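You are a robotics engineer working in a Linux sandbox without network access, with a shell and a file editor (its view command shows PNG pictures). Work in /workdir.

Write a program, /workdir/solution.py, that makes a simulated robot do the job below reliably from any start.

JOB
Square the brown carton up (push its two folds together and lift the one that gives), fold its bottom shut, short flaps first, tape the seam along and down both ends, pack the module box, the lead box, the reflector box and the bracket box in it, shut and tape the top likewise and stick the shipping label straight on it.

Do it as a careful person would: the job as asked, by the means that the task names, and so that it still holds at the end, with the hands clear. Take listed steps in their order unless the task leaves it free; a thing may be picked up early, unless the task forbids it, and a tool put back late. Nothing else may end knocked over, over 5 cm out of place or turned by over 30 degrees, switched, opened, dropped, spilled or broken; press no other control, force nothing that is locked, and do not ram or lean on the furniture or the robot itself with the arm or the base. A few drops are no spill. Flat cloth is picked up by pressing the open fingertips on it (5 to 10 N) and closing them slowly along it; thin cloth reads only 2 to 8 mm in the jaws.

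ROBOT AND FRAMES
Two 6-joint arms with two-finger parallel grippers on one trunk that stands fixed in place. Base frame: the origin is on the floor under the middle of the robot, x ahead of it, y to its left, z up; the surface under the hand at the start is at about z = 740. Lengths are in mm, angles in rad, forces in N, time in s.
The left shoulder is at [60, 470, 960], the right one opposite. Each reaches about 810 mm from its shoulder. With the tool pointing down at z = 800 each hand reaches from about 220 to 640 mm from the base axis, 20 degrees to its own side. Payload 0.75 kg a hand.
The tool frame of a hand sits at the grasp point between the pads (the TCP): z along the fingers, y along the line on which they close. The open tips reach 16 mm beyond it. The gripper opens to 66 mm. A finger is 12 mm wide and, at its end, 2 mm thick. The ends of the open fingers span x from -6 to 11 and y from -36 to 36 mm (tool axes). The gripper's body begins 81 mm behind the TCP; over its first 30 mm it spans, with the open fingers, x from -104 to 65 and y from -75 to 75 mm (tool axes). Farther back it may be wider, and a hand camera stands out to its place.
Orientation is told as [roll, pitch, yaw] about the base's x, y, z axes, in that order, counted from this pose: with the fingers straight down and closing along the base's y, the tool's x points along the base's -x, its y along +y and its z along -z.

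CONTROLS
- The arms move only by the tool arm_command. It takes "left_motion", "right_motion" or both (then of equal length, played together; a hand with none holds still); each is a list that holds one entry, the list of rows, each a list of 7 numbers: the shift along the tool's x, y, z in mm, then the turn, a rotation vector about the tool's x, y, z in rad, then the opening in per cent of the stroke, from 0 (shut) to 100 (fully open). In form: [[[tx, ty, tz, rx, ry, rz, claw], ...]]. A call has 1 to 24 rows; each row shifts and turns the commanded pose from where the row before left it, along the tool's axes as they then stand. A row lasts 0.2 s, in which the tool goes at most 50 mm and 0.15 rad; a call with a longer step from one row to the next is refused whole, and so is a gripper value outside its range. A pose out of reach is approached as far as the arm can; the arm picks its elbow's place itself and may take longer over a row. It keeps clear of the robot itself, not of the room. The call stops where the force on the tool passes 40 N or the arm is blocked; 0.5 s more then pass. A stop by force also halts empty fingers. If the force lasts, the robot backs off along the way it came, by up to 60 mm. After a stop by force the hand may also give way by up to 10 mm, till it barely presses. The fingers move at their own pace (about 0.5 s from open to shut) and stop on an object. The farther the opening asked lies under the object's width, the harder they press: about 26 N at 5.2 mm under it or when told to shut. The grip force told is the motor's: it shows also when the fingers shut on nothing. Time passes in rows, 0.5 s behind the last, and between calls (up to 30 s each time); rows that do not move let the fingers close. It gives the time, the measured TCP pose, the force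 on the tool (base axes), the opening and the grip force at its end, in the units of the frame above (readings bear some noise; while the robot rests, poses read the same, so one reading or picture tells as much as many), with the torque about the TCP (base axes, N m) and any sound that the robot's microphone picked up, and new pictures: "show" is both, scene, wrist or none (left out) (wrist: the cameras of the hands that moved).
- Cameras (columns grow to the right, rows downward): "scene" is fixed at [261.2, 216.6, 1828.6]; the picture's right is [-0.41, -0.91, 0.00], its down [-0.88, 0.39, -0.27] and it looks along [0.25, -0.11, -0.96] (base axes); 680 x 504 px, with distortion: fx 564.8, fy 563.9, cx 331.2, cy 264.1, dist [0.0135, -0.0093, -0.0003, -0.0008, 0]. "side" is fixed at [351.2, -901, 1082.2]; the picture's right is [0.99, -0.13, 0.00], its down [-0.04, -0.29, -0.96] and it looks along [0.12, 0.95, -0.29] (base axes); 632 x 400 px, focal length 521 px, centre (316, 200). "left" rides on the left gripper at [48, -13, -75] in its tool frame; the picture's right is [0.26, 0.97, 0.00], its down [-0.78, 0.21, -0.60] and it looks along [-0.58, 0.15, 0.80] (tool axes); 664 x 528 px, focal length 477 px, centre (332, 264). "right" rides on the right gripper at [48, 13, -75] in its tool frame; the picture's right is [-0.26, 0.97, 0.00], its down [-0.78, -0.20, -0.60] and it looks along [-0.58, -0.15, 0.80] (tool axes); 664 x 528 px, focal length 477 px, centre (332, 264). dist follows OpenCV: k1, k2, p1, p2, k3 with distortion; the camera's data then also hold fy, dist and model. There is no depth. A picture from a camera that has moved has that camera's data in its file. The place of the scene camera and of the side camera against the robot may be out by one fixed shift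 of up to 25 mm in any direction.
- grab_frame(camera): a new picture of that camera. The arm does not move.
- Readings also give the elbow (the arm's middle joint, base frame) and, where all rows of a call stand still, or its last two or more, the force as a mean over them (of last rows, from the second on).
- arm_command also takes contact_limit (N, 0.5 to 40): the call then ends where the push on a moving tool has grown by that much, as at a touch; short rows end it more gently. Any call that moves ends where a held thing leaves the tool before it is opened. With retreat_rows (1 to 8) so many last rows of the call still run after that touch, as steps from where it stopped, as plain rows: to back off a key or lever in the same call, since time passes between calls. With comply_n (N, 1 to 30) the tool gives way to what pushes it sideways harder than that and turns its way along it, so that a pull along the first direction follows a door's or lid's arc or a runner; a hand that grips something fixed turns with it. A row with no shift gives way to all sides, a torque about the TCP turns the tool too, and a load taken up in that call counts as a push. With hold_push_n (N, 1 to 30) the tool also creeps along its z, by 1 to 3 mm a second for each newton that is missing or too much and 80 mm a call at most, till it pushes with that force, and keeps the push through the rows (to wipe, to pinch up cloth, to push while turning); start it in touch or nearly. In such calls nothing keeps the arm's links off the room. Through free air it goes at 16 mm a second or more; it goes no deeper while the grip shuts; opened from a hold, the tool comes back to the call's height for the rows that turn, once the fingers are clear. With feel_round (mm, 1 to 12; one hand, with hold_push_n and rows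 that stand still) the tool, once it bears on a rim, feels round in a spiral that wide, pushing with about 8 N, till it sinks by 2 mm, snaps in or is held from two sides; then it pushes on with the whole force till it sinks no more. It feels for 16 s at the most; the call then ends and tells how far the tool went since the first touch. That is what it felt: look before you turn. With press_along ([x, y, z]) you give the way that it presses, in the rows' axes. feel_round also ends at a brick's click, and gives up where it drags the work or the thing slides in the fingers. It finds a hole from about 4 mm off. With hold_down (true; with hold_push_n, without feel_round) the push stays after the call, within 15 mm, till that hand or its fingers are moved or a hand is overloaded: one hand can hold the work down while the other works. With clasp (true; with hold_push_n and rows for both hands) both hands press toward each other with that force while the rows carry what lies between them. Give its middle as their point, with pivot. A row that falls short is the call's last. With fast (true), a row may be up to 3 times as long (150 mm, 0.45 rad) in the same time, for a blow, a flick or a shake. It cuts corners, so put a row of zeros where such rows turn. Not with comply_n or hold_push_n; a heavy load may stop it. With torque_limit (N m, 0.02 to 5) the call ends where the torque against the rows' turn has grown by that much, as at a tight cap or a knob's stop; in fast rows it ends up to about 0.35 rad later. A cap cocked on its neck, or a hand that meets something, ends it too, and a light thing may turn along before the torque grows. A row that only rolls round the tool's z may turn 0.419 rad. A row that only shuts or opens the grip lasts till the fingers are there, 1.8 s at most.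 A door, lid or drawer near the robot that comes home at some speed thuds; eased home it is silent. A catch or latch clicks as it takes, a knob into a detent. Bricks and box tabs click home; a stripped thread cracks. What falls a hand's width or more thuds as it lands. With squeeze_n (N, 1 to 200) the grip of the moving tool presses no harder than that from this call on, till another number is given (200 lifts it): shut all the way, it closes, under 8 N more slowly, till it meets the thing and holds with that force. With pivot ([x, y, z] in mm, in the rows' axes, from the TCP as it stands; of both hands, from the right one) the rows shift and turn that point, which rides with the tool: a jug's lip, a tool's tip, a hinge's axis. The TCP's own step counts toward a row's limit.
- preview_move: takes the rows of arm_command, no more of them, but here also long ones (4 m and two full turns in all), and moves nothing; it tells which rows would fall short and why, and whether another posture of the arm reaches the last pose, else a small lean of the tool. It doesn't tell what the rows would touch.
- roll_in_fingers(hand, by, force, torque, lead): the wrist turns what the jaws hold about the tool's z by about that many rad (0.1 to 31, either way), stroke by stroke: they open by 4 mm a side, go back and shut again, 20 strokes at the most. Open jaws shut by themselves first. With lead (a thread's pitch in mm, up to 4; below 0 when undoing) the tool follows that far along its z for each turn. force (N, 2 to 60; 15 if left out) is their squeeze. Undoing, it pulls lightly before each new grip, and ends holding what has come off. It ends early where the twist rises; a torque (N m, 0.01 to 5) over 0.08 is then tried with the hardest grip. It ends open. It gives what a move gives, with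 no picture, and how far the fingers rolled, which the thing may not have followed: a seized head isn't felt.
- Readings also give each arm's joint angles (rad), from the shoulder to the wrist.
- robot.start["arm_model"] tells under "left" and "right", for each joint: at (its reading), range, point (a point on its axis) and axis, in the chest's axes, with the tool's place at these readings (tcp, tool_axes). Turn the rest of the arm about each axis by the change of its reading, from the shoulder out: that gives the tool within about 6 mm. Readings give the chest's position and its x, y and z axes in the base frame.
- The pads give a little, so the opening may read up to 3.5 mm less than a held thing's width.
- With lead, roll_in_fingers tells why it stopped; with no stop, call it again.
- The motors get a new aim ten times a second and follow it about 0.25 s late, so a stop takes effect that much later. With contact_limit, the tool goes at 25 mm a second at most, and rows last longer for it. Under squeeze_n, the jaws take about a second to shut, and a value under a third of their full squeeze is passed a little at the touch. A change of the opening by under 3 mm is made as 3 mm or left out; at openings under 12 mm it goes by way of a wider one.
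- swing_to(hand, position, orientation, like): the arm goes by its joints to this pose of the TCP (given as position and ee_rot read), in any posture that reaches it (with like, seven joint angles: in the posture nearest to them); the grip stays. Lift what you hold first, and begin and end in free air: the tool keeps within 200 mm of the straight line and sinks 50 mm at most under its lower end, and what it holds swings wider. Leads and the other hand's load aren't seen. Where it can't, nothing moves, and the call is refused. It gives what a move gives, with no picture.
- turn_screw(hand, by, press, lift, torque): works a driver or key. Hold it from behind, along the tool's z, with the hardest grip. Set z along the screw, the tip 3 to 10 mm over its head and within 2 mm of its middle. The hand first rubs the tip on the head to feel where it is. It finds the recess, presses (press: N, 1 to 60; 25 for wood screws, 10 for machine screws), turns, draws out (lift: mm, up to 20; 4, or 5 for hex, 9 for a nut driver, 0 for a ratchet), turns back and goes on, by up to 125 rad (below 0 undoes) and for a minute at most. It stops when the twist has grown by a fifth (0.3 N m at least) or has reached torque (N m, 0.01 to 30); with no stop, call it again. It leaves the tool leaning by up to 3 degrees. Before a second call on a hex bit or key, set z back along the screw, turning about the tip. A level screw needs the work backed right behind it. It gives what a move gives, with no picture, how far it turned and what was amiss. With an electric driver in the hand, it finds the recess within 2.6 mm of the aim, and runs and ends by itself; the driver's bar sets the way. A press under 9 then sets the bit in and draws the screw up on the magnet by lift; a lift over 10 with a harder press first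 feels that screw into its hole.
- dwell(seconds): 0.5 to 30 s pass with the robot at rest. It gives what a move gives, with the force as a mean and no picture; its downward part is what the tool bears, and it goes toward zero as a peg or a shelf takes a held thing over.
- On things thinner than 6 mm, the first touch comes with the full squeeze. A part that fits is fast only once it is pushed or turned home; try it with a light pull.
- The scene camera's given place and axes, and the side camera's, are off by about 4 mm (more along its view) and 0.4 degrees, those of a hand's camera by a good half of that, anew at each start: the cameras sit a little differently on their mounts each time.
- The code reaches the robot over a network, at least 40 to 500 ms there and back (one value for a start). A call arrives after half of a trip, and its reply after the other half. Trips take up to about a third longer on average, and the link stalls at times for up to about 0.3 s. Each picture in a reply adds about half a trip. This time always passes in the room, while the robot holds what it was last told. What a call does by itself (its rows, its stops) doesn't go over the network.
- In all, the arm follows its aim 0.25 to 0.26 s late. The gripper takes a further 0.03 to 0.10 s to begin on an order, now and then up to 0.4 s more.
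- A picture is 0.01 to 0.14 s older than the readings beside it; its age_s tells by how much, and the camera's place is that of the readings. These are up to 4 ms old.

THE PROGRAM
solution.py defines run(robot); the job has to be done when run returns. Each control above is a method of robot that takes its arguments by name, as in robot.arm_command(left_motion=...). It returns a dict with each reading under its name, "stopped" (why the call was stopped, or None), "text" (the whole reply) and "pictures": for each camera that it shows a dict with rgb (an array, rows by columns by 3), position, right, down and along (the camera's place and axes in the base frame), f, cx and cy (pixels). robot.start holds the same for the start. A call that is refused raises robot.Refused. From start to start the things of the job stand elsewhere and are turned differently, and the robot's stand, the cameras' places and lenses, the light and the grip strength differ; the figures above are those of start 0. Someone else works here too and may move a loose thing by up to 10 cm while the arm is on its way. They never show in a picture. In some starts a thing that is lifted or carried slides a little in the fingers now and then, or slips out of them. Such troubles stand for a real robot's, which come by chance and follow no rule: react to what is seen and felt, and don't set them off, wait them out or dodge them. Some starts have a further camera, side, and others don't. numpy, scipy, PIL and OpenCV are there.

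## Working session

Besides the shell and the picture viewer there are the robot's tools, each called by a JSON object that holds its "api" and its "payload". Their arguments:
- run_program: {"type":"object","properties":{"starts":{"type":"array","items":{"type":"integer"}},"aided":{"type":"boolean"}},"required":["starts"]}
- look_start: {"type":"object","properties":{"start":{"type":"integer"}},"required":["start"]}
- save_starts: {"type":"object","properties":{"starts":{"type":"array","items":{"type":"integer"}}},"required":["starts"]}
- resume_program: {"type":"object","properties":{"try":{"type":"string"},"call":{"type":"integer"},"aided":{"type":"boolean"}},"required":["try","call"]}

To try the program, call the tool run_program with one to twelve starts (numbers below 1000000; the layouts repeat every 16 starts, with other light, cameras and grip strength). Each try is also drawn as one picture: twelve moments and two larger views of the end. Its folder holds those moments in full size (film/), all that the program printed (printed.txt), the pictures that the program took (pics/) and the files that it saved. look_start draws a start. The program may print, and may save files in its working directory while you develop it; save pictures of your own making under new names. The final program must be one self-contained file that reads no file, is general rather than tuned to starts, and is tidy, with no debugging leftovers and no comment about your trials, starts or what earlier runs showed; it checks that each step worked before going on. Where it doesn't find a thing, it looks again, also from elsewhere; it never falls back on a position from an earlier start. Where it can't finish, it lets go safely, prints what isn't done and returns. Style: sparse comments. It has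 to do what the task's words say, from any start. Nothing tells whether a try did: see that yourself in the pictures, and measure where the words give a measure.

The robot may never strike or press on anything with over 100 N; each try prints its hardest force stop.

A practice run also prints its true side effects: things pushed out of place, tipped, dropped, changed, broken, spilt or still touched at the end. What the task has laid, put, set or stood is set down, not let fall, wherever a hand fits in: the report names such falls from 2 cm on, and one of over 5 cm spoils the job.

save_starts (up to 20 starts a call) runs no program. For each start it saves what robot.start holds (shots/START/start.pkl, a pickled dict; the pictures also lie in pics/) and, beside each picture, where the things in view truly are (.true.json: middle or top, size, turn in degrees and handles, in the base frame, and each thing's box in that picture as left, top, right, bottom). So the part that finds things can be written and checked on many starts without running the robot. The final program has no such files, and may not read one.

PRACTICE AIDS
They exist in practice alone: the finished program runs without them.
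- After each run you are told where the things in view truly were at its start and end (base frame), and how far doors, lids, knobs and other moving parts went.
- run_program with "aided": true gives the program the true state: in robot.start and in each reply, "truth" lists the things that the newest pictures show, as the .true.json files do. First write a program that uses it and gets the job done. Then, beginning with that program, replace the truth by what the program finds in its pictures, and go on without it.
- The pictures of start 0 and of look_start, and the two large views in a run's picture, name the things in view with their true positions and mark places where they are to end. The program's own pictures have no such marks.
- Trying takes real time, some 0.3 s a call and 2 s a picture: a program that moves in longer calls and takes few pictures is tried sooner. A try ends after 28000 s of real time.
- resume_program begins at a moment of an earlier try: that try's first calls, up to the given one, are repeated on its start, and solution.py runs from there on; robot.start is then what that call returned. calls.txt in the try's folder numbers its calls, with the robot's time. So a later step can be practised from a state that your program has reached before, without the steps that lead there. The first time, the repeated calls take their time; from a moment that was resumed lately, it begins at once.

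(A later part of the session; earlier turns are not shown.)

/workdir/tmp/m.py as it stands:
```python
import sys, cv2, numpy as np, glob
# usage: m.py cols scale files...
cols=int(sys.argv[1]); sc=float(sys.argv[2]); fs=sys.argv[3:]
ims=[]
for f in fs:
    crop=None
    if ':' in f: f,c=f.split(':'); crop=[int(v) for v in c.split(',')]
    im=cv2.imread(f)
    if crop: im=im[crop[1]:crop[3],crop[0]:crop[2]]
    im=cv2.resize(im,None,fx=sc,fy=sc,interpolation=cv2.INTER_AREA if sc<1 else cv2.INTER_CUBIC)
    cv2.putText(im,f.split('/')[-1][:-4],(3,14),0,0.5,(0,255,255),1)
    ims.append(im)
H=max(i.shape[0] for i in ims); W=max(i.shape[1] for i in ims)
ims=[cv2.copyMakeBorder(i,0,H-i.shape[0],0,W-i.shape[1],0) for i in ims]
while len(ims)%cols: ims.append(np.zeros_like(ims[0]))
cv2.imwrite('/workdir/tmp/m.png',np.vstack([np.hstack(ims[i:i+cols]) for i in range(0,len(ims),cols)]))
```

```bash
cd /workdir && cat src/g_flaps.py
```

```text
# ---------------------------------------------------------------- flaps, and turning the carton

SHORT, LONG = (1, 3), (0, 2)
HAND_BUT_TIPS = np.vstack([BODY, finger_points(0, 25)])


def sides_for(rig, carton, pair):
    """Gives each arm the one of two opposite sides that lies toward it."""
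    return dict(zip(rig.arms, sorted(pair, key=lambda k: -carton.wall(k)[1, 3])))


def choose_pair(job, options, points, solids, enough=20.0):
    """Chooses for both arms from options(arm), so that the hands also keep clear of each other."""
    for first in (job.rig.right, job.rig.left):
        second = job.rig.other(first)
        try:
            (poses, tag), posture = choose(first, [(c, P, (P, tag)) for c, P, tag in options(first)], points, solids, enough)
            moving = [hand_solids(T, 0) for T in poses]
            return {first: (tag, posture), second: choose(second, options(second), points, solids, enough, moving)}
        except Failed:
            continue
    raise Failed("the two hands find no way to get there together")


def on_flap(carton, k, fold, grasp, out=0.0):
    """Shut fingertips on the outer face of a flap. grasp: the hand's turn from square on, its tilt, its closing line."""
    turn, tilt, across = grasp
    wall, flap = carton.wall(k), carton.flap(k, fold)
    tilt = np.interp(fold, [-60, -10, 90, 140], [84, tilt, tilt, 12 + abs(turn) / 5])
    R = wall[:3, :3] @ tool_axes(lean(turn, tilt), across)
    return touch(apply(flap, (-CARD_THICK / 2, 0, np.interp(fold, [90, 140], [56, 51]))), -flap[:3, 0], R, out)


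def fold_reached(carton, k, arm):
    x, _, z = apply(inv(carton.flap(k, 0)) @ arm.place(), TIP)
    return np.degrees(np.arctan2(x, z)) + 4


def plan_flaps(job, carton, pair, far):
    sides = sides_for(job.rig, carton, pair)
    first = min(carton.long if pair == LONG else carton.short, 0.0) - 4
    beside = carton.but(level=carton.level - 10).panels(20, LONG) * (pair == SHORT)

    def options(arm):
        found = []
        for turn in (0, 25, -25, 50, -50):
            for tilt in (32, 45):
                for across in (EX, -EX, EY, -EY):
                    grasp = (turn, tilt, across)
                    poses = [on_flap(carton, sides[arm], first, grasp, 25)]
                    poses += [on_flap(carton, sides[arm], fold, grasp) for fold in np.linspace(first, far, 7)]
                    found.append((abs(turn) / 50 + (pair == LONG) * (abs(across[0]) + (45 - tilt) / 40), poses, grasp))
        return found

    return sides, first, choose_pair(job, options, HAND_BUT_TIPS, job.solids() + beside + carton.panels()[::2], 14)


def fold_flaps(job, pair, far, seconds):
    """Pushes two opposite flaps in to `far` degrees at once and holds them there, so that the creases set."""
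    rig, carton = job.rig, job.carton
    sides, first, plans = plan_flaps(job, carton, pair, far)
    for arm, (_, posture) in plans.items():
        job.go(arm, posture, 0)
    job.glance()

    def push(steps, forces):
        rig.play({arm: [on_flap(carton, k, fold, plans[arm][0], out) for fold, out, _ in steps] for arm, k in sides.items()},
                 loads={arm: [[(-carton.flap(k, fold)[:3, 0] * forces[arm] * share, TIP)] for fold, _, share in steps]
                        for arm, k in sides.items()})

    forces = dict.fromkeys(rig.arms, 6.0 if pair == LONG else 4.0)
    push([(first, out, 0) for out in (18, 12, 6, 2)], forces)
    for begin, end in zip((first, 36, 70), (36, 70, far)):
        push([(fold, 0, np.interp(fold, [first + 4, first + 30], [0, 1])) for fold in np.linspace(begin, end, 3 + int((end - begin) / 5))], forces)
        more = dict(forces)
        for _ in range(5):
            behind = [arm for arm, k in sides.items() if fold_reached(carton, k, arm) < end - (4 if end == far else 12)]
            if not behind:
                break
            more.update({arm: more[arm] + 3 for arm in behind})
            push([(end, 0, 1)] * 2, more)
    reached = min(fold_reached(carton, k, arm) for arm, k in sides.items())
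    rig.wait(seconds)
    rest = 88.0 if pair == SHORT else 52.0
    push([(fold, 0, 0) for fold in np.arange(far - 3, rest - 30, -6)] + [(rest - 30, 15, 0), (rest - 30, 35, 0)], forces)
    check(reached > far - 14, "the flaps do not go down")
    job.carton = carton.but(angle=90.0, **{"short" if pair == SHORT else "long": rest})


def fold_short_flaps(job):
    job.survey()
    arrange(job, lambda carton: plan_flaps(job, carton, SHORT, 138.0) and 0, (-55, -70, -42, 70, -90))
    fold_flaps(job, SHORT, 138.0, 180)


def fold_long_flaps(job):
    job.survey(wanted=["tape gun"])
    arrange(job, lambda carton: taping_cost(job, carton), (-28, -36, -20, -44))
    fold_flaps(job, LONG, 91.0, 120)


def spread_flaps(job):
    """Bends the long top flaps outward, to let a hand in."""
    rig = job.rig
    job.survey(free=("long",))
    carton = job.carton
    sides = sides_for(rig, carton, LONG)

    def hand(arm, fold, out, up, grasp):
        flap = carton.flap(sides[arm], fold)
        R = carton.wall(sides[arm])[:3, :3] @ tool_axes(lean(*grasp), -EY)
        return shifted(touch(apply(flap, (CARD_THICK / 2, 0, 60)), flap[:3, 0], R, out), up * EZ)

    first = min(carton.long, 0.0)
    steps = [(first, 17, up) for up in (50, 36, 24, 12, 0)] + [(first, out, 0) for out in (13, 9)]
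    steps += [(fold, np.interp(fold, [-30, 0], [0, 7]), 0) for fold in np.linspace(first - 4, -96, 22)]
    steps += [(-96, 0, 0)] * 40 + [(fold, 3, 0) for fold in range(-90, -41, 8)] + [(-40, 8, up) for up in (10, 30, 50)]
    plans = choose_pair(job, lambda arm: [(abs(turn) / 60 + tilt / 30, [hand(arm, *step, (turn, tilt)) for step in steps[:30:4]], (turn, tilt))
                                          for turn in (0, 50, -50) for tilt in (10, 16, 22)], SHUT_HAND, job.solids(), 12)
    for arm, (_, posture) in plans.items():
        job.go(arm, posture, 0)
    job.glance()
    job.carton = carton.but(long=-50.0)
    rig.play({arm: [hand(arm, *step, plans[arm][0]) for step in steps] for arm in rig.arms},
             loads={arm: [[(carton.flap(k, fold)[:3, 0] * np.interp(n, [7, 11, 68, 69], [0, 5, 5, 0]), TIP)]
                          for n, (fold, _, _) in enumerate(steps)] for arm, k in sides.items()})
    job.survey(free=("long",))
    check(job.carton.long < -38, "the top flaps do not stay spread")


def sweep_room(job, places):
    """The least room that the carton's walls have at these places."""
    corners = [job.carton.corner(k) for k in range(5)]
    rim = np.vstack([np.linspace(a, b, 12) for a, b in zip(corners, corners[1:])])
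    return room(places, np.vstack([rim + z * EZ for z in (10, 70)]), job.solids()) - CARD_THICK


def plan_swivel(job, target):
    """Both hands' postures and ways to take the carton between the fingertips and turn and shift it.
    Spread flaps are pinched instead of the walls beneath them."""
    carton, here = job.carton, job.carton.place
    turn = wrap(heading(target) - heading(here), np.pi)
    turn += np.pi * (turn < -rad(75))
    steps = [(0, out) for out in (35, 27, 19, 12, 7, 3, 0, -2, -4, -5, -5, -5)]
    steps += [(t, -5) for t in np.linspace(0, 1, 6 + int(abs(turn) * 9 + apart(here, target)[0] / 12))]
    steps += [(1, out) for out in (-5, -5, -5, 0, 5, 15, 25, 35)]
    keys = steps[:1] + [(t, 0) for t in np.linspace(0, 1, 5)] + steps[-1:]
    placed = {t: carton.but(place=planar(*blend(here, target, t)[:2, 3], heading(here) + t * turn)) for t, _ in keys + steps}
    check(sweep_room(job, [placed[t].place for t, _ in steps[11:-7]]) > 0, "there is no room to turn the carton")

    def plan(pair):
        pinched = pair == LONG and carton.long < -20
        frames = {arm: {t: placed[t].flap(k, carton.long) if pinched else placed[t].wall(k) for t in placed}
                  for arm, k in sides_for(job.rig, placed[0.5], pair).items()}

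        def hand(arm, t, out, first, last, tilt, roll):
            F, swerve = frames[arm][t], first + t * (last - first)
            if pinched:
                return F @ tip_at((0, 0, FLAP - 17 + out), rot_x(rad(swerve)) @ stance(90, 0, roll))
            return touch(apply(F, (-CARD_THICK / 2, 0, carton.level - 30)), -F[:3, 0], F[:3, :3] @ stance(swerve, tilt, roll), out)

        grasps = [(a, b, tilt, roll) for a in (-40, -20, 0, 20, 40) for b in (-40, -20, 0, 20, 40)
                  for tilt in (58, 42)[:2 - pinched] for roll in (0, 180)]
        plans = choose_pair(job, lambda arm: [((abs(g[0]) + abs(g[1]) + abs(58 - g[2])) / 90, [hand(arm, *key, *g) for key in keys], g)
                                              for g in grasps], OPEN_HAND if pinched else SHUT_HAND, job.solids() + [TOP])
        openings = [34 * pinched * (not 8 <= k < len(steps) - 8) for k in range(1, len(steps))]
        return 0, (openings, {arm: (posture, [hand(arm, *step, *grasp) for step in steps[1:]])
                              for arm, (grasp, posture) in plans.items()})

    return cheapest(plan, [(abs(placed[0.5].wall(pair[0])[0, 0]), pair) for pair in (LONG, SHORT)])


def swivel(job, target):
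    openings, plans = plan_swivel(job, target)
    for arm, (posture, _) in plans.items():
        job.go(arm, posture, openings[0])
    job.glance()
    job.carton = job.carton.but(place=target)
    job.rig.play({arm: way for arm, (_, way) in plans.items()}, dict.fromkeys(plans, openings))


def arrange(job, cost_of, azimuths, best_y=-10):
    """Turns and shifts the carton till cost_of finds the next step easy enough. The best azimuth comes first."""
    def plan(place):
        cost = cost_of(job.carton.but(place=place))
        plan_swivel(job, place)
        return cost, (cost, place)

    def search(job):
        candidates = []
        for k, azimuth in enumerate(azimuths):
            for x in np.arange(max(345, job.edge + 85), 441, 18):
                for y in range(-130, 111, 24):
                    place = planar(x, y, rad(azimuth))
                    spare = sweep_room(job, [place])
                    if spare > 8:
                        candidates.append((0.35 * k + abs(x - 395) / 50 + abs(y - best_y) / 90 + max(0.0, 1 - spare / 50) ** 2, place))
        return cheapest(plan, candidates, 120)

    for limit in (1.5, 2.5, 4):
        try:
            if job.carton.place[0, 3] > job.edge + 62 and cost_of(job.carton) < limit:
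                return
        except Failed:
            pass
        swivel(job, with_room(job, search)[1])
        job.survey()
    cost_of(job.carton)


def plan_flip(job, carton):
    """Both hands' ways to clasp the carton by its long walls, lift it, turn it end over end and set it down."""
    place = carton.facing_away().place
    rising = [(z, 0, np.interp(z, [RIM_X, 215], [20, 0])) for z in np.linspace(RIM_X, 215, 12)]
    heights = [*np.linspace(215, 70, 16), *np.arange(66, UPRIGHT - HEIGHT / 2 - 2, -4)]
    sinking = [(z, np.pi, np.interp(z, [100, 200], [-36, 0])) for z in heights]
    steps = ([(*rising[0], out) for out in (30, 22, 14, 8, 3, 0, -2, -4)]
             + [(*step, -4) for step in rising + [(215, a, 0) for a in np.linspace(0, np.pi, 32)] + sinking]
             + [(*sinking[-1], out) for out in (-4, 0, 6, 16, 30)])
    check(place[0, 3] < job.board[0, 3] - 140, "the carton stands too near the board")

    def hand(arm, sense, roll, z, turn, tilt, out):
        R = stance(-90 * arm.side, 90 - tilt, roll)
        return place @ pose(z * EZ, rot_y(sense * turn)) @ touch(arm.side * (WIDTH / 2 + CARD_THICK) * EY, arm.side * EY, R, out)

    def plan(sense):
        rated = {arm: rate(arm, [(0, [hand(arm, sense, roll, *step) for step in steps[::5] + steps[-1:]], roll) for roll in (0, 180)],
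                           OPEN_HAND, job.solids() + [TOP]) for arm in job.rig.arms}
        cost = sum(cost for cost, _, _ in rated.values()) / 3
        return cost, (cost, {arm: (posture, [hand(arm, sense, roll, *step) for step in steps],
                                   [[(place[:3, 1] * arm.side * 6 * (out < -3), TIP)] for *_, out in steps])
                             for arm, (_, roll, posture) in rated.items()})

    return cheapest(plan, [(0, 1), (0, -1)])


def turn_over(job):
    """Either way up the carton has the same outline; the tape tells which side is on top."""
    job.survey()
    if seam_taped(job) > 0.5:
        arrange(job, lambda carton: plan_flip(job, carton)[0], (-10, 5, -22), 35)
        _, plans = plan_flip(job, job.carton)
        for arm, (posture, _, _) in plans.items():
            job.go(arm, posture, 56)
        job.glance()
        job.rig.play({arm: plan[1] for arm, plan in plans.items()}, loads={arm: plan[2] for arm, plan in plans.items()})
        job.survey()
        check(seam_taped(job) < 0.5, "the carton is not turned over")
    job.carton = Carton(job.carton.place, UPRIGHT)
```

```bash
cd /workdir && cat src/h_tape.py src/j_label.py
```

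```text
# ---------------------------------------------------------------- taping

END = LENGTH / 2 + CARD_THICK


def stretch(*keys):
    """Rows from key to key; each key ends with the number of rows that lead to it."""
    return [keys[0][:-1]] + [row for a, b in zip(keys, keys[1:]) for row in np.linspace(a[:-1], b[:-1], b[-1] + 1)[1:]]


# The roller's track: along the seam, over the carton's top, the gun's pitch, the hand's lead, and the push along and down.
# On an end wall the gun pries the fingers apart, so the hand turns on by the lead to press the roller.
UP_THE_END = stretch((END + 36, 30, 100, 0, 0, 0, 0), (END + 30, -48, 128, 0, 0, 0, 7), (END + 14, -48, 130, 0, 0, 0, 3),
                     (END + 12, -48, 130, 5, 3.5, 0, 3), (END + 12, -48, 130, 22, 5.5, 0, 5), (END + 12, -8, 130, 22, 5.5, 0, 7))
FIRST_HALF = stretch((END + 12, -8, 130, 22, 5.5, 0, 0), (END + 12, -8, 130, 4, 3, 0, 5), (END + 15, -6, 128, 0, 0, 0, 3),
                     (END + 12, 22, 105, 0, 0, 0, 6), (END - 10, 24, 96, 0, 0, 0, 5), (END - 14, 11, 94, 0, 0, 10, 4),
                     (0, 11, 88, 0, 0, 10, 16))
SECOND_HALF = stretch((-5, 11, 88, 0, 0, 10, 0), (-END + 20, 11, 86, 0, 0, 10, 14), (-END, 11, 86, 0, 0, 8, 6))
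DOWN_THE_END = stretch((-END, 11, 86, 0, 0, 8, 0), (-END + 2, 18, 86, 0, 0, 0, 3), (-END - 12, 22, 60, 0, 0, 0, 6),
                       (-END - 24, 12, 30, 0, 0, 0, 7), (-END - 22, -4, 20, 0, 0, 0, 4),
                       (-END - 14, -4, 20, 0, 0, 0, 2), (-END - 12, -4, 20, -5, -3.5, 0, 3), (-END - 12, -4, 20, -22, -5.5, 0, 5),
                       (-END - 12, -40, 32, -22, -5.5, 0, 6))
CUT = stretch((-END - 12, -40, 32, -22, -5.5, 0, 0), (-END - 12, -40, 32, -4, -3, 0, 5), (-END - 20, -38, 37, 0, 0, 0, 3),
              (-END - 26, -5, 55, 0, 0, 0, 6), (-END - 45, 30, 76, 0, 0, 0, 6), (-END - 85, 50, 85, 0, 0, 0, 5))


def gun_axes(azimuth, pitch):
    return rot_z(rad(azimuth)) @ rot_x(np.pi / 2) @ rot_z(-rad(pitch))


def gun_at(carton, s, z, pitch, lead=0.0):
    """The gun's pose with its roller at s along the seam and z over the shut flaps, turned on about the grip by the lead."""
    grip = GUN_HOLD[:3, 3]
    return carton.top() @ pose((s, 0, z), gun_axes(0, pitch)) @ pose(grip - ROLLER, rot_z(-rad(lead))) @ pose(-grip)


def track_of(carton, hold):
    return [gun_at(carton, *step[:4]) @ hold for step in (UP_THE_END + FIRST_HALF + SECOND_HALF + DOWN_THE_END + CUT)[::5] + CUT[-1:]]


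def outreach(arm, poses):
    """How far out from the shoulder the wrist gets; far out, the shoulder cannot lift the gun."""
    return max(np.linalg.norm((apply(T, (0, 0, -HAND)) - arm.shoulder)[:2]) for T in poses)


def plan_track(job, carton, hold):
    arm, poses = job.rig.right, track_of(carton, hold)
    points = np.vstack([BODY, apply(inv(hold), GUN_POINTS)])
    cost, _, posture = rate(arm, [(0, poses, None)], points, job.solids("tape gun") + [PLATE], 25, bend=-1)
    reach = outreach(arm, poses)
    check(reach < 530, "the seam is too far for the tape gun")
    return cost + max(0.0, reach - 490) / 20, posture


def raising(lying, azimuth, slide):
    """The gun's way from lying to hanging nose down. While it is flat, the table bears its nose, which slides back."""
    nose = ROLLER - GUN_LEVEL * EZ
    first = lying @ pose(nose)
    last, way = pose(first[:3, 3] - slide * lying[:3, 0], gun_axes(azimuth, 70)), []
    for t in np.linspace(0, 1, 33):
        T = blend(first, last, t) @ pose(-nose)
        lift = TABLE - apply(T, GUN_POINTS)[:, 2].min() - 2 + 500 * max(0, t - 0.8)
        way.append(shifted(T, lift * EZ))
    return way


def plan_gun(job, carton):
    """The right hand's way with the gun. It takes the handle aslant, so that the wrist need not flip afterwards."""
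    options, lying, grip = [], job.places["tape gun"], GUN_HOLD[:3, 3]
    for slant, turn, slide in product((11, 15), (-20, 0, -40, 20), (70, 130, 190)):
        first = lying @ pose(grip + EZ, rot_x(rad(slant))) @ pose(-grip)
        way = [T @ GUN_HOLD for T in [first] + raising(first, np.degrees(heading(lying)) + turn, slide)]
        cost = (slant - 11) / 8 + abs(turn + 20) / 60 + slide / 400 + max(0.0, outreach(job.rig.right, way[8:]) - 440) / 40
        options.append((cost, reaching(way[0])[:2] + way[1::4], way))
    points = np.vstack([BODY, finger_points(GUN_OPENING), apply(inv(GUN_HOLD), GUN_POINTS)])
    return rate(job.rig.right, options, points, job.solids("tape gun") + [carton.bulk()], 20, bend=-1)


def straddle(carton, R, fold, out=0.0):
    """Open fingertips on both long flaps, one on each side of the seam, and their opening."""
    _, y, z = apply(inv(carton.place) @ carton.flap(0, fold), (-CARD_THICK / 2, 0, 56))
    return carton.place @ tip_at((-75, 0, z + out + 6 * abs(R[2, 0])), R), 2 * y


def plan_straddle(job, carton):
    axes = [(abs(tilt - 35) / 20 + roll / 900, stance(0, tilt, roll)) for tilt in (35, 25, 45) for roll in (0, 180)]
    options = [(cost, [straddle(carton, R, *key)[0] for key in ((50, 45), (90, 0))], R) for cost, R in axes]
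    return rate(job.rig.left, options, OPEN_HAND, job.solids())


def plan_steady(job, carton):
    """The left fingertips on the flap beside the seam, out of the gun's way."""
    options = []
    for azimuth in (-90, -75, -60):
        for s in (0, -30):
            poses = [carton.place @ touch(vec(s, 58, carton.level + CARD_THICK / 2), EZ, stance(azimuth, 40, 180), out)
                     for out in (50, 0)]
            options.append(((90 + azimuth) / 60 - s / 100, poses, poses[1]))
    return rate(job.rig.left, options, SHUT_HAND, job.solids())


def taping_cost(job, carton):
    """How hard it is to fold the long flaps and tape the carton at this place."""
    carton = carton.facing_away()
    shut = carton.but(short=90.0, long=50.0)
    check(-50 < azimuth_of(carton.place[:3, 0]) < -14, "the seam lies askew for the tape gun")
    cost = plan_track(job, shut, GUN_HOLD)[0] + plan_straddle(job, shut)[0] + plan_steady(job, shut)[0]
    plan_gun(job, shut)
    plan_flaps(job, carton, LONG, 91.0)
    return cost


def take_gun(job):
    arm = job.rig.right
    _, way, posture = plan_gun(job, job.carton)
    pinch_gun(job, way[0], posture)
    hold = inv(pose((4.5, -2, 1.5), rot_y(rad(1.5)))) @ GUN_HOLD
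    job.take_up(arm, "tape gun", hold)
    job.way_back[arm] = [T @ inv(hold) for T in way[1:]], GUN_OPENING
    job.rig.play({arm: way[1:]})
    job.check_grip(arm)


def return_gun(job):
    """Slides the gun back to where it belongs if it has been moved from there."""
    def astray():
        job.survey(wanted=["tape gun"])
        distance, turn = apart(job.places["tape gun"], job.gun_home)
        return distance > 25 or turn > rad(14)

    if astray():
        arrange(job, lambda carton: plan_slide(job, carton, job.gun_home)[0], (-40, -20, -60, 0), 60)
        slide_gun(job, job.gun_home)
        check(not astray(), "the tape gun is not back in its place")


def sight_roller(job):
    """Sees with the left camera where the roller hangs, and corrects the hold for the gun's twist."""
    rig, arm = job.rig, job.rig.right
    rig.settle(arm, within=3)
    job.check_grip(arm)
    hold, view = job.held[arm][1], rig.look(rig.left)
    gun = arm.place() @ inv(hold)
    facing = pose(apply(gun, ROLLER), np.column_stack([EZ, gun[:3, 2], np.cross(EZ, gun[:3, 2])]))
    tape = view.flatten(facing, np.arange(-62.0, 51), np.arange(-106.0, 107), np.float32(view.tinted(12, 48, 0.5)))
    shape = np.full((33, 73), -0.4, np.float32)
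    shape[:10], shape[10:, 12:-12] = -1.2, 1
    score = cv2.matchTemplate(tape, shape, cv2.TM_CCORR) / (shape > 0).sum()
    up, aside = np.unravel_index(score.argmax(), score.shape) - vec(40, 70)
    twist = pose(GUN_HOLD[:3, 3], rot_y(-aside / (ROLLER - GUN_HOLD[:3, 3])[0])) @ pose(-GUN_HOLD[:3, 3])
    if score.max() > 0.55:
        job.take_up(arm, "tape gun", inv(twist) @ hold)
    check(score.max() > 0.55 and abs(up) < 18 and apart(job.held[arm][1], GUN_HOLD)[1] < rad(12), "the gun has slid in the fingers")


def roll_along(job, steps):
    arm, carton = job.rig.right, job.carton
    hold = job.held[arm][1]
    job.rig.play({arm: [gun_at(carton, *step[:4]) @ hold for step in steps]},
                 loads={arm: [[(carton.place[:3, :3] @ (inward, 0, down), apply(inv(hold), ROLLER))]
                              for *_, inward, down in steps]})


def lift_off(rig, arm):
    arm.load = []
    rig.move(arm, arm.goal() @ pose((0, 0, -15)), step=5)
    rig.move(arm, arm.goal() @ pose((0, 0, -40)))


def press_flaps(job):
    """Holds both long flaps down with the left fingertips."""
    rig, arm, carton = job.rig, job.rig.left, job.carton
    _, R, posture = plan_straddle(job, carton)
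    job.go(arm, posture, STROKE)
    job.glance()
    steps = [(50, out) for out in (32, 20, 10, 0)] + [(fold, 0) for fold in (*range(53, 91, 3), 90, 90)]
    poses, openings = zip(*(straddle(carton, R, *step) for step in steps))
    rig.play({arm: poses}, {arm: openings}, {arm: [[(np.interp(fold, [53, 90], [0, 14]) * EZ, TIP)] for fold, _ in steps]})
    arm.load = [(14 * EZ, TIP)]
    check(abs(arm.miss()[2]) < 7, "the long flaps do not lie down")
    job.carton = carton.but(long=90.0)


def start_strip(job):
    """Rolls the tape up the far end and half way along the seam; it is heard to come off the roll."""
    rig, arm = job.rig, job.rig.right
    job.go(arm, plan_track(job, job.carton, job.held[arm][1])[1])
    for _ in range(3):
        sight_roller(job)
        rig.heard = ""
        roll_along(job, UP_THE_END)
        if "rip" in rig.heard:
            rig.heard = ""
            return roll_along(job, FIRST_HALF)
        roll_along(job, FIRST_HALF[:9])
        rig.move(arm, *(gun_at(job.carton, *step[:3]) @ job.held[arm][1] for step in UP_THE_END[7::-7]), step=15)
    raise Failed("the tape does not take on the carton")


def steady_carton(job):
    """Shifts the left hand from the seam to the flap beside it."""
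    rig, arm = job.rig, job.rig.left
    lift_off(rig, arm)
    _, steady, posture = plan_steady(job, job.carton)
    job.go(arm, posture, 0)
    rig.move(arm, shifted(steady, 8 * EZ), step=12)
    rig.move(arm, steady, step=3)
    arm.load = [(14 * EZ, TIP)]
    rig.play({arm: [steady] * 2})


def lay_tape(job):
    """One strip up the far end, along the seam and down the near end. Tells whether it has stayed in one piece."""
    rig = job.rig
    left, right = rig.arms
    press_flaps(job)
    try:
        start_strip(job)
        steady_carton(job)
        roll_along(job, SECOND_HALF + DOWN_THE_END)
        whole = "snap" not in rig.heard
        roll_along(job, CUT)
        return whole
    finally:
        if right in job.held:
            s, _, z = apply(inv(job.carton.top()) @ right.place() @ inv(job.held[right][1]), ROLLER)
            out = np.copysign(max(abs(s), (END + 50) * (z < 0)), s)
            rig.move(right, *(gun_at(job.carton, out, up, 85) @ job.held[right][1] for up in (z + 5, max(z + 95, 45))), step=15)
        lift_off(rig, left)
        job.carton.long = 50.0


def tape_on(view, frame, lengths):
    """For each length along the frame's x, whether tape lies there: it is more saturated than the card or, in glare, redder."""
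    found = []
    for image, times in ((view.colours()[1], 1.22), (view.rgb[..., 0] - view.rgb[..., 1], 1.35)):
        strip, beside = (np.median(view.flatten(frame, lengths, ys, image), axis=1)
                         for ys in (np.arange(-9.0, 10, 2), np.r_[-58:-43:2.0, 44:59:2.0]))
        found.append(strip > times * np.median(beside))
    return found[0] | found[1]


def seam_taped(job):
    """The share of the upper seam that has tape on it."""
    return tape_on(job.rig.look(), job.carton.top(), np.arange(-102.0, 103, 3)).mean()


def tape_holds(job):
    """Looks at the seam and at both ends."""
    rig, top = job.rig, job.carton.facing_away().top()
    if seam_taped(job) < 0.9:
        return False
    for arm, end in ((rig.left, top @ pose(R=rot_z(np.pi))), (rig.right, top)):
        down = end @ pose((END, 0, 0), rot_y(np.pi / 2))
        inward = azimuth_of(-end[:3, 0])
        directions = [(inward - turn, tilt) for turn in (40, 20, 55, 0, -25) for tilt in (55, 42, 68)]
        if tape_on(job.peek(arm, apply(down, (30, 0, 0)), directions, 230), down, np.arange(8.0, 33, 2)).mean() < 0.9:
            return False
    return True


def tape_seam(job):
    rig = job.rig
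    if rig.right in job.held:
        job.put_back(rig.right)
    job.survey(*(job.carton.but(long=fold) for fold in (50.0, 90.0)), free=("long",), wanted=["tape gun"])
    if job.carton.long < 41:
        fold_long_flaps(job)
        job.survey(free=("long",))
    job.carton = job.carton.facing_away()
    take_gun(job)
    whole = lay_tape(job)
    job.put_back(rig.right)
    job.survey(*(job.carton.but(long=fold) for fold in (50.0, 90.0)), free=("long",))
    check(whole and tape_holds(job), "the tape does not run along the seam and down both ends")
    job.carton.long = 90.0


# ---------------------------------------------------------------- the label

LABEL_END = LABEL[0] / 2
PINCH = vec(13 - LABEL_END, 0, 0)
DROOP = rad(11)
DABS = [(s, 0) for s in (30, 49, 12, -5, -22, -37, -51)] + [(s * way, 27 * way) for way in (1, -1) for s in range(-50, 51, 20)]


def pinching(up, tilt):
    return lower_finger(0, 90 - tilt, up, 0)[0]


def plan_peel(job):
    """The left hand's way onto the label's free end and off the feeder with it."""
    label, options = job.places["label"], []
    for up in (1, -1):
        for turn in (0, 20, -20):
            for tilt in (14, 20, 26):
                spots = [((-45, 0, 12), tilt), ((-25, 0, 0), tilt), ((0, 0, 0), tilt), ((0, 0, 12), tilt + 4),
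                         ((4, 0, 40), 32), ((-10, 0, 100), 32)]
                poses = [label @ tip_at(PINCH + d, rot_z(rad(turn)) @ pinching(up, t)) for d, t in spots]
                options.append((tilt / 20 + abs(turn) / 10, poses, (poses, label @ pose(PINCH, rot_y(rad(tilt) + DROOP)) @ pose(-PINCH))))
    return choose(job.rig.left, options, np.vstack([BODY, finger_points(26)]), job.solids("label") + [job.carton.bulk(), TOP], 12)


def laying(spot, hold):
    """The left hand's way down with the label: the far end touches first and the hand swings about it."""
    first = spot @ pose((LABEL_END, 0, 0), rot_y(rad(26) + DROOP)) @ pose((-LABEL_END, 0, 0)) @ hold
    reach = LABEL_END - PINCH[0] - 2
    arc = [spot[:3, :3] @ (reach * vec(-np.cos(a), 0, np.sin(a))) for a in np.linspace(rad(26) + DROOP, rad(4), 12)]
    return [shifted(first, 40 * EZ)] + [shifted(first, point - arc[0]) for point in arc]


def plan_press(job, spot, solids=()):
    options = []
    for azimuth in (130, 100, 160, 70):
        for tilt in (25, 35):
            for roll in (0, 180):
                R = stance(azimuth, tilt, roll)
                poses = [spot @ touch(vec(*point, 0), EZ, R) for point in DABS]
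                poses.insert(0, shifted(poses[0], 50 * EZ))
                if not solids or room(poses[:2], SHUT_HAND, solids) > 18:
                    options.append((tilt / 40, poses, poses))
    return rate(job.rig.right, options, SHUT_HAND, job.solids("label"))


def plan_label(job, carton, hold):
    """On which half of the top the label goes, and both hands' ways there."""
    def plan(spot):
        way = laying(spot, hold)
        beside = Solid(carton.top() @ pose((0, 0, -55)), (2 * END, WIDTH + 6, 106))
        cost, _, posture = rate(job.rig.left, [(0, way + [shifted(way[-1], spot[:3, :3] @ (-50, 0, 30))], None)],
                                BODY, job.solids("label") + [beside, TOP], 15)
        more, *pressing = plan_press(job, spot, hand_solids(way[-1], 12))
        return cost + more, (cost + more, spot, posture, pressing)

    top = carton.facing_away().top()
    return cheapest(plan, [(0, top @ pose((0, y, 0), rot_z(yaw))) for y in (31, -31) for yaw in (0, np.pi)])


def peel_label(job):
    rig, arm = job.rig, job.rig.left
    (poses, held), _ = plan_peel(job)
    hold = inv(held) @ poses[2]
    arrange(job, lambda carton: plan_label(job, carton, hold)[0] / 2, (-40, -55, -25, -70))
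    (poses, held), posture = plan_peel(job)
    job.go(arm, posture, 26)
    job.glance()
    rig.move(arm, poses[1], step=8)
    rig.settle(arm, within=1.0)
    rig.move(arm, poses[2], step=5)
    rig.grip(arm, 0)
    rig.move(arm, *poses[3:], step=4, turn=0.04)
    job.take_up(arm, "label", inv(held) @ poses[2])
    job.loose.remove("label")


def sight_label(job, T):
    """The label's pose near T, shifted and turned in its own plane, or None."""
    view = job.rig.look()
    hands = [solid for arm in job.rig.arms for solid in arm_solids(arm)]
    hidden = view.shade(hands + board_plate(job.board))
    fit, share, x = best_fit(view, blobs(view.pale() & ~hidden, 300)[0], hidden,
                             lambda v: [Solid(T @ planar(*v, 0), LABEL)], [np.zeros(3)], (8, 8, 0.2))
    return T @ planar(*x, 0) if fit > 0.8 and share > 0.45 else None


def lay_label(job):
    rig = job.rig
    left, right = rig.arms
    hold = job.held[left][1]
    _, spot, posture, (pressing, press_posture) = plan_label(job, job.carton, hold)
    job.go(left, posture)
    rig.settle(left)
    job.glance()
    seen = sight_label(job, left.place() @ inv(hold))
    if seen is None:
        job.let_go(left)
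        job.loose.append("label")
        raise Failed("the label is not in the fingers")
    way = laying(spot, inv(seen) @ left.place())
    rig.move(left, *way[:2], step=6)
    rig.play({left: way[2:]})
    job.let_go(left)
    job.label = spot
    job.go(right, press_posture, 0)
    rig.move(right, shifted(pressing[1], 8 * EZ), step=12)
    rig.move(right, pressing[1], step=3)
    right.load = [(10 * EZ, TIP)]
    rig.play({right: [pressing[1]] * 2})
    lower = way[-1][:3, 1] * np.sign(way[-1][2, 1])
    rig.play({left: [shifted(way[-1], lower * opening / 2) for opening in (4, 8, 12, 12, 12)]}, {left: [12] * 5})
    rig.move(left, shifted(left.goal(), spot[:3, :3] @ (-22, 0, 1)), step=3)
    rig.move(left, shifted(left.goal(), spot[:3, :3] @ (-30, 0, 30)), step=8)
    lift_off(rig, right)


def press_label(job):
    rig, arm = job.rig, job.rig.right
    _, poses, posture = plan_press(job, job.label)
    job.go(arm, posture, 0)
    rig.move(arm, shifted(poses[1], 8 * EZ), step=12)
    dab = [(7, 0), (3, 0), (0, 9), (0, 9), (1, 0), (7, 0)]
    rig.play({arm: [shifted(T, up * EZ) for T in poses[1:] for up, _ in dab]},
             loads={arm: [[(push * EZ, TIP)] for _ in DABS for _, push in dab]})
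    lift_off(rig, arm)


def stick_label(job):
    left = job.rig.left
    job.survey(wanted=["label"] * ("label" in job.loose))
    if "label" in job.loose:
        peel_label(job)
    if left in job.held:
        lay_label(job)
    job.park(left)
    press_label(job)
    job.survey()
    top = job.carton.top()
    spots = [top @ pose((0, y, 0)) for y in (31, -31)]
    seen = [inv(top) @ T for T in (sight_label(job, spot) for spot in spots) if T is not None]
    check(seen and abs(wrap(heading(seen[0]), np.pi)) < rad(5), "the label does not lie straight on the carton")
```

```bash
cd /workdir && cat src/dev.py tmp/dry.py tmp/lib.py tmp/t.py tmp/full.py rs.sh build.sh
```

```text
# ---- development harness
import os, pickle, time, json, traceback
np.set_printoptions(precision=1, suppress=True, linewidth=200)
class Counted:
    def __init__(self, robot):
        self._r = robot; self.n = 0; self.start = robot.start; self.Refused = robot.Refused; self.last = robot.start; self.truth = {}
    def __getattr__(self, name):
        f = getattr(self._r, name)
        def g(**k):
            try: r = f(**k)
            except self.Refused as e:
                print(f'   #{self.n} {name} REFUSED', str(e)[:140]); raise
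            self.n += 1
            if 'time' in r: self.last = r
            extra = [l for l in r.get('text', '').split('\n') if l and not l.startswith(('time', 'left_', 'right_', 'chest', 'picture')) and 'joints allow' not in l and 'stops so far' not in l]
            if r.get('stopped'): extra.append('STOPPED ' + str(r['stopped']))
            if extra and name != 'grab_frame': print(f'   #{self.n} {name}:', ' | '.join(extra)[:200])
            if r.get('pictures'):
                self.truth = {t['name'].replace('brown carton ', ''): t for t in r.get('truth', [])}
            return r
        return g
class _P(pickle.Pickler):
    def persistent_id(self, o):
        if isinstance(o, type) and globals().get(o.__name__) is o and o.__module__ == Counted.__module__: return 'cls:' + o.__name__
        if isinstance(o, Counted): return 'robot'
def checkpoint(job, name):
    robot = job.rig.robot
    _P(open(f'ck_{name}.pkl', 'wb')).dump((robot.n, job))
    print(f'== ck_{name}: call {robot.n} t {robot.last["time"]:.0f} cpu {time.process_time():.0f}')
def restore(robot, path):
    class U(pickle.Unpickler):
        def persistent_load(self, k): return robot if k == 'robot' else globals()[k[4:]]
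    n, job = U(open('/workdir/runs/' + path, 'rb')).load()
    if robot is not None: robot.n = n
    if isinstance(job, Job):
        for k, v in vars(Job(job.rig)).items(): vars(job).setdefault(k, v)
    return job
def keep(name, obj): _P(open(name + '.pkl', 'wb')).dump((0, obj))
def report(arm, tag=''):
    r = RIG.robot.last; P = arm.place(); G = arm.goal()
    print(f'{tag} [{RIG.robot.n}] {arm.name} at', P[:3, 3], 'err', P[:3, 3] - G[:3, 3], 'F', r[arm.name + '_contact_force'], 'w', arm.width)
def snap(*cams):
    tr = {}
    for c in cams or ('scene', 'side'):
        try: RIG.call('grab_frame', camera=c); tr.update(RIG.robot.truth)
        except RIG.robot.Refused: pass
    RIG.robot.truth = tr
def true_carton(T=None):
    T = T or RIG.robot.truth
    th = [t['now'] if 'back' not in k else 180 - t['now'] for k, t in T.items() if k.endswith('wall')]
    a = rad(th[0]) if th else np.pi / 2
    c, s = np.cos(a), np.sin(a)
    walls = dict(front=vec(0, 75 * c, -75 * s - 1.7), back=vec(0, -75 * c, 75 * s + 1.7), left=vec(0, 110 + 1.7 * s, 1.7 * c), right=vec(0, -110 - 1.7 * s, -1.7 * c))
    P, Q = [], []
    for k, t in T.items():
        w = k.split()
        if k == 'brown carton': P.append(walls['front']); Q.append(t['centre'])
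        elif w[-1] == 'wall': P.append(walls[w[0]]); Q.append(t['centre'])
        elif w[-1] == 'flap': P.append(walls[w[0]] + EX * (50.5 if w[0] in ('front', 'back') else 46.5) * (1 if w[1] == 'top' else -1)); Q.append(t['pivot'])
    if len(P) < 3: return None, None
    P, Q = np.array(P), np.array(Q)
    R = Rotation.align_vectors(Q - Q.mean(0), P - P.mean(0))[0].as_matrix()
    return pose(Q.mean(0) - R @ P.mean(0), R), np.degrees(a)
def truth_line():
    T = RIG.robot.truth
    if not T: return ''
    C, th = true_carton()
    fl = ' '.join(f"{''.join(w[0] for w in k.split()[:2])}={t['now']:.0f}" for k, t in sorted(T.items()) if k.endswith('flap') and abs(t['now']) > 2)
    if C is None: return ' | true ' + fl + str([(t['centre'], t['yaw'], t['tilt']) for k, t in T.items() if k == 'brown carton'])
    return f" | true {C[:3, 3].round()} az {wrap(azimuth_of(C[:3, 1]), 180):.0f} axis {(100 * C[:3, 0]).round().astype(int)} th {th:.0f} " + fl
def state(tag='', cams=('scene', 'side')):
    if cams: snap(*cams)
    print(f'{tag} [{RIG.robot.n}]' + truth_line())
def _told(c):
    return f"{c.place[:2, 3].round()} az {np.degrees(heading(c.place)):.0f} {'lying' if c.lying else round(c.level)} th {c.angle:.0f} short {c.short:.0f} long {c.long:.0f}"
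_survey, _glance = Job.survey, Job.glance
def survey(job, *a, **k):
    before = dict(job.places)
    _survey(job, *a, **k)
    moved = [f'{n} {flat_values(T) * (1, 1, 57.3)}' for n, T in job.places.items() if n not in before or apart(before[n], T)[0] > 8]
    print(f'  survey [{job.rig.robot.n}]', _told(job.carton) + truth_line(), *moved)
def glance(job):
    _glance(job); print(f'  glance [{job.rig.robot.n}]' + truth_line())
Job.survey, Job.glance = survey, glance
FLAT_STEPS = [step for _, steps in STEPS for step in steps]
def quiet_run(robot, **k):
    import builtins, io
    global print
    log = open('log.txt', 'w'); short = []
    def print(*a):
        line = ' '.join(str(x) for x in a); log.write(line + '\n'); log.flush()
        if not line.startswith((' ', '==')) or 'STOPPED' in line or 'thud' in line: short.append(line[:170])
    dev_run(robot, **k)
    builtins.print('\n'.join(short[:4] + short[4:][-5:]))
def dev_run(robot, resume=None, until=99, tries=2, then=None):
    global RIG
    robot = Counted(robot)
    job = restore(robot, resume) if resume else Job(Rig(robot))
    RIG = job.rig
    first = int(resume.split('ck_')[1][:2]) + 1 if resume else 0
    try:
        for k, step in list(enumerate(FLAT_STEPS))[first:until + 1]:
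            attempt(job, *step, tries=tries)
            checkpoint(job, f'{k:02d}_{step[0].__name__}')
        if then: then(job)
        if until >= len(FLAT_STEPS): stand_back(job)
    except Exception as e:
        print('GAVE UP', repr(e), [f'{f.name}:{f.lineno}' for f in traceback.extract_tb(e.__traceback__)][2:])
        checkpoint(job, 'failed'); state('end')
    return job
# kinematic dry run with perfect perception: python3 tmp/dry.py layouts...
import sys
exec(open('/workdir/tmp/lib.py').read())
TR = pickle.load(open('/workdir/tmp/layouts.pkl', 'rb'))
class Fake:
    class Refused(Exception): pass
    def __init__(s, n): s.start = pickle.load(open(f'/workdir/shots/{n}/start.pkl', 'rb')); s.t = 0; s.calls = 0
    def reply(s, **k):
        r = dict(time=s.t, stopped=None, text='heard: rip', pictures={}, truth=[])
        for a in RIG.arms:
            T = a.forward(a.aim); r[a.name + '_position'] = T[:3, 3]; r[a.name + '_ee_rot'] = Rotation.from_matrix(T[:3, :3] @ DOWN).as_euler('xyz'); r[a.name + '_joint angles'] = np.insert(a.aim, 2, 0)
            w = 0
            for name, P in list(JOB.places.items()):
                if name == 'tape gun' and np.linalg.norm(apply(P, (-39, -18, 0)) - T[:3, 3]) < 15: w = 22
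                if name in BOXES and distances([Solid(P, JOB.sizes[name])], T[:3, 3])[0] < 8 and s.open[a.name]: w = np.abs(T[:3, 1] @ P[:3, :3]) @ JOB.sizes[name]
            if a in JOB.held: w = a.width
            r[a.name + '_gripper_width'] = max(a.claw * .66, w); r[a.name + '_contact_force'] = r[a.name + '_ft_torque'] = [0, 0, 0]
            s.open[a.name] = r[a.name + '_gripper_width'] > 10
        s.calls += 1
        return r
    open = dict(left=True, right=True)
    arm_command = swing_to = dwell = grab_frame = reply
def fake_survey(job, *expected, free=(), wanted=()):
    job.park()
    c = job.carton
    if c.lying and c.angle > 30: c.angle = 45.0
    if 'drawn' in vars(job): job.places[job.drawn[0]] = job.drawn[1]; del job.drawn
Job.survey = fake_survey; Job.glance = lambda job: None
Job.sight = lambda *a: True
Job.sight_carton = lambda job, view, expected, *a, **k: expected[0]
Rig.look = lambda *a: None
tape_on = lambda *a: np.ones(3)
def seam_taped(job):
    job.n_seam = getattr(job, 'n_seam', 0) + 1
    return 0.0 if job.n_seam == 3 else 1.0
sight_label = lambda job, T: T
sight_roller = lambda job: None
Job.look_in_hand = lambda *a: None
_draw = draw_near
def draw_near(job, name):
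    B = job.places[name]; job.drawn = (name, shifted(B, -75 * unit((B[:3, 3] - job.rig.left.shoulder) * (1, 1, 0)))); print('   (draw near)', name); _draw(job, name)
_slide, _take = slide_gun, take_box
def slide_gun(job, T): print('   (slide gun)', (flat_values(T) * (1, 1, 57.3)).round()); _slide(job, T)
_pb = Job.put_back
def put_back(job, arm):
    name = job.held[arm][0]; _pb(job, arm)
    if name != 'tape gun': print('   (aside)', name, (flat_values(job.places[name]) * (1, 1, 57.3)).round())
Job.put_back = put_back
def dry(n, verbose=False):
    global RIG, JOB
    robot = Fake(n % 16); RIG = Rig(robot); JOB = job = Job(RIG); L = TR[n]
    job.edge, job.board, job.carton = L['edge'], planar(*L['board']), Carton(planar(*L['carton']), angle=2.0, lying=True)
    job.places = {k: v.copy() for k, v in L['places'].items()}; job.feeder = job.places['label']; job.gun_home = job.places['tape gun']
    for a in RIG.arms: RIG.swing(a, parked(a))
    out = []
    for k, step in list(enumerate(FLAT_STEPS))[2:]:
        t = time.process_time(); c = robot.calls
        try: step[0](job, *step[1:])
        except Failed as e:
            print(n, 'FAILED', k, step[0].__name__, step[1:], e, [f'{f.name}:{f.lineno}' for f in traceback.extract_tb(e.__traceback__)][1:], _told(job.carton)); return job
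        if verbose: print(' ', k, step[0].__name__, f'{time.process_time() - t:.1f}s {robot.calls - c} calls', _told(job.carton))
    stand_back(job)
    print(n, 'ok', robot.calls, 'calls', _told(job.carton), {k[:3]: v[:2, 3].round() for k, v in job.packed.items()})
    return job
if __name__ == '__main__':
    ns = [int(a) for a in sys.argv[1:]] or range(16)
    for n in ns: dry(n, len(ns) == 1); sys.stdout.flush()
import glob
for _f in sorted(glob.glob('/workdir/src/[a-z]_*.py')) + ['/workdir/src/dev.py']: exec(compile(open(_f).read(), _f, 'exec'))
def bgr(a): return np.clip(a, 0, 255).astype(np.uint8)[..., ::-1].copy()
def show(ims, cols, sc=1):
    ims=[cv2.resize(i,None,fx=sc,fy=sc,interpolation=cv2.INTER_AREA) for i in ims]
    H=max(i.shape[0] for i in ims); W=max(i.shape[1] for i in ims)
    ims=[cv2.copyMakeBorder(i,0,H-i.shape[0],0,W-i.shape[1],0) for i in ims]
    while len(ims)%cols: ims.append(np.zeros_like(ims[0]))
    cv2.imwrite('/workdir/tmp/m.png',np.vstack([np.hstack(ims[i:i+cols]) for i in range(0,len(ims),cols)]))
def load_view(job, path, opening=None):
    """A stored picture as Rig.look would give it."""
    from PIL import Image
    path = path if path.startswith('/') else '/workdir/runs/' + path
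    pic = json.load(open(path[:-4] + '.json')); pic['rgb'] = np.asarray(Image.open(path).convert('RGB'))
    name = path[:-4].split('_')[-1]; arm = dict(left=job.rig.left, right=job.rig.right).get(name)
    old = Rig.call; Rig.call = lambda *a, **k: dict(pictures={name: pic})
    try: v = job.rig.look(arm)
    finally: Rig.call = old
    if opening is not None: v.opening = opening
    return v
def overlay(view, solids, mask=None, hidden=None, colour=(0, 255, 0)):
    im = bgr(view.rgb)
    if hidden is not None: im[hidden] = im[hidden] // 2 + (60, 0, 0)
    if mask is not None: cv2.drawContours(im, cv2.findContours(np.uint8(mask), cv2.RETR_LIST, cv2.CHAIN_APPROX_NONE)[0], -1, (0, 0, 255), 1)
    cv2.drawContours(im, cv2.findContours(np.uint8(view.shade(solids)), cv2.RETR_LIST, cv2.CHAIN_APPROX_NONE)[0], -1, colour, 1)
    return im
exec(open('/workdir/tmp/dry.py').read().split("if __name__")[0])
def setup(n):
    global RIG, JOB
    robot = Fake(n % 16); RIG = Rig(robot); JOB = job = Job(RIG); L = TR[n]
    job.edge, job.board, job.carton = L['edge'], planar(*L['board']), Carton(planar(*L['carton']), angle=2.0, lying=True)
    job.places = {k: v.copy() for k, v in L['places'].items()}; job.feeder = job.places['label']
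    for a in RIG.arms: RIG.swing(a, parked(a))
    return job
def c(f,*a):
    try: r=f(*a); return f'{r[0]:.1f}'+(r[1].name[0] if f is plan_stand else '')
    except Failed: return ' - '
if __name__=='__main__':
  job=setup(1); job.places={}; job.feeder=None
  for yaw in (-10,0,10):
    print('yaw',yaw)
    for x in (456,470,485):
      print(x, '  '.join(f"{y}:"+' '.join(c(f,*a) for f,a in ((plan_pin,(job,F)),(plan_lift,(job,F)),(plan_stand,(job,job.carton.but(place=F,angle=46))))) for y in (-90,-40,10,60,110,160) for F in [planar(x,y,rad(yaw))]))
def qs(arm, poses, n=7):
    P=poses[:1]+through(poses,20,.15)
    for q in arm.postures(P[0]):
        rows=[]
        for T in P:
            q=arm.solve(T,q)
            if q is None: break
            rows.append(np.degrees(q).round().astype(int).tolist())
        print('    ',len(rows),len(P),*rows[::max(1,len(rows)//n)],rows[-1:])
def run(robot): quiet_run(robot, tries=3)
#!/bin/bash
# rs.sh RUN STEP UNTIL : build a dev program that resumes after checkpoint STEP of run RUN
cd /workdir; d=$(ls -d runs/$1_start* | head -1); f=$(ls $d/ck_$2_*.pkl | head -1)
echo "def run(robot): dev_run(robot, '${f#runs/}', until=$3${4:+, $4})" > tmp/r.py
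./build.sh $5 tmp/r.py; echo ${d#runs/} $(grep "== ck_$2_" $d/printed.txt)
#!/bin/bash
# usage: build.sh [extra dev file]
cd /workdir; cat src/[a-z]_*.py > solution.py
if [ -n "$1" ]; then cat src/dev.py "$@" >> solution.py; fi
python3 -m py_compile solution.py
```

```bash
cd /workdir && python3 tmp/m.py 4 0.5 $(for n in 0 1 2 3 4 5 6 7 8 9 10 11 12 13 14 15; do echo shots/$n/pics/000_scene.png; done) 2>&1 | tail -3; ls shots/0 shots/0/pics
```

```text
shots/0:
pics
start.pkl

shots/0/pics:
000_left.json
000_left.png
000_left.true.json
000_right.json
000_right.png
000_right.true.json
000_scene.json
000_scene.png
000_scene.true.json
000_side.json
000_side.png
000_side.true.json
```

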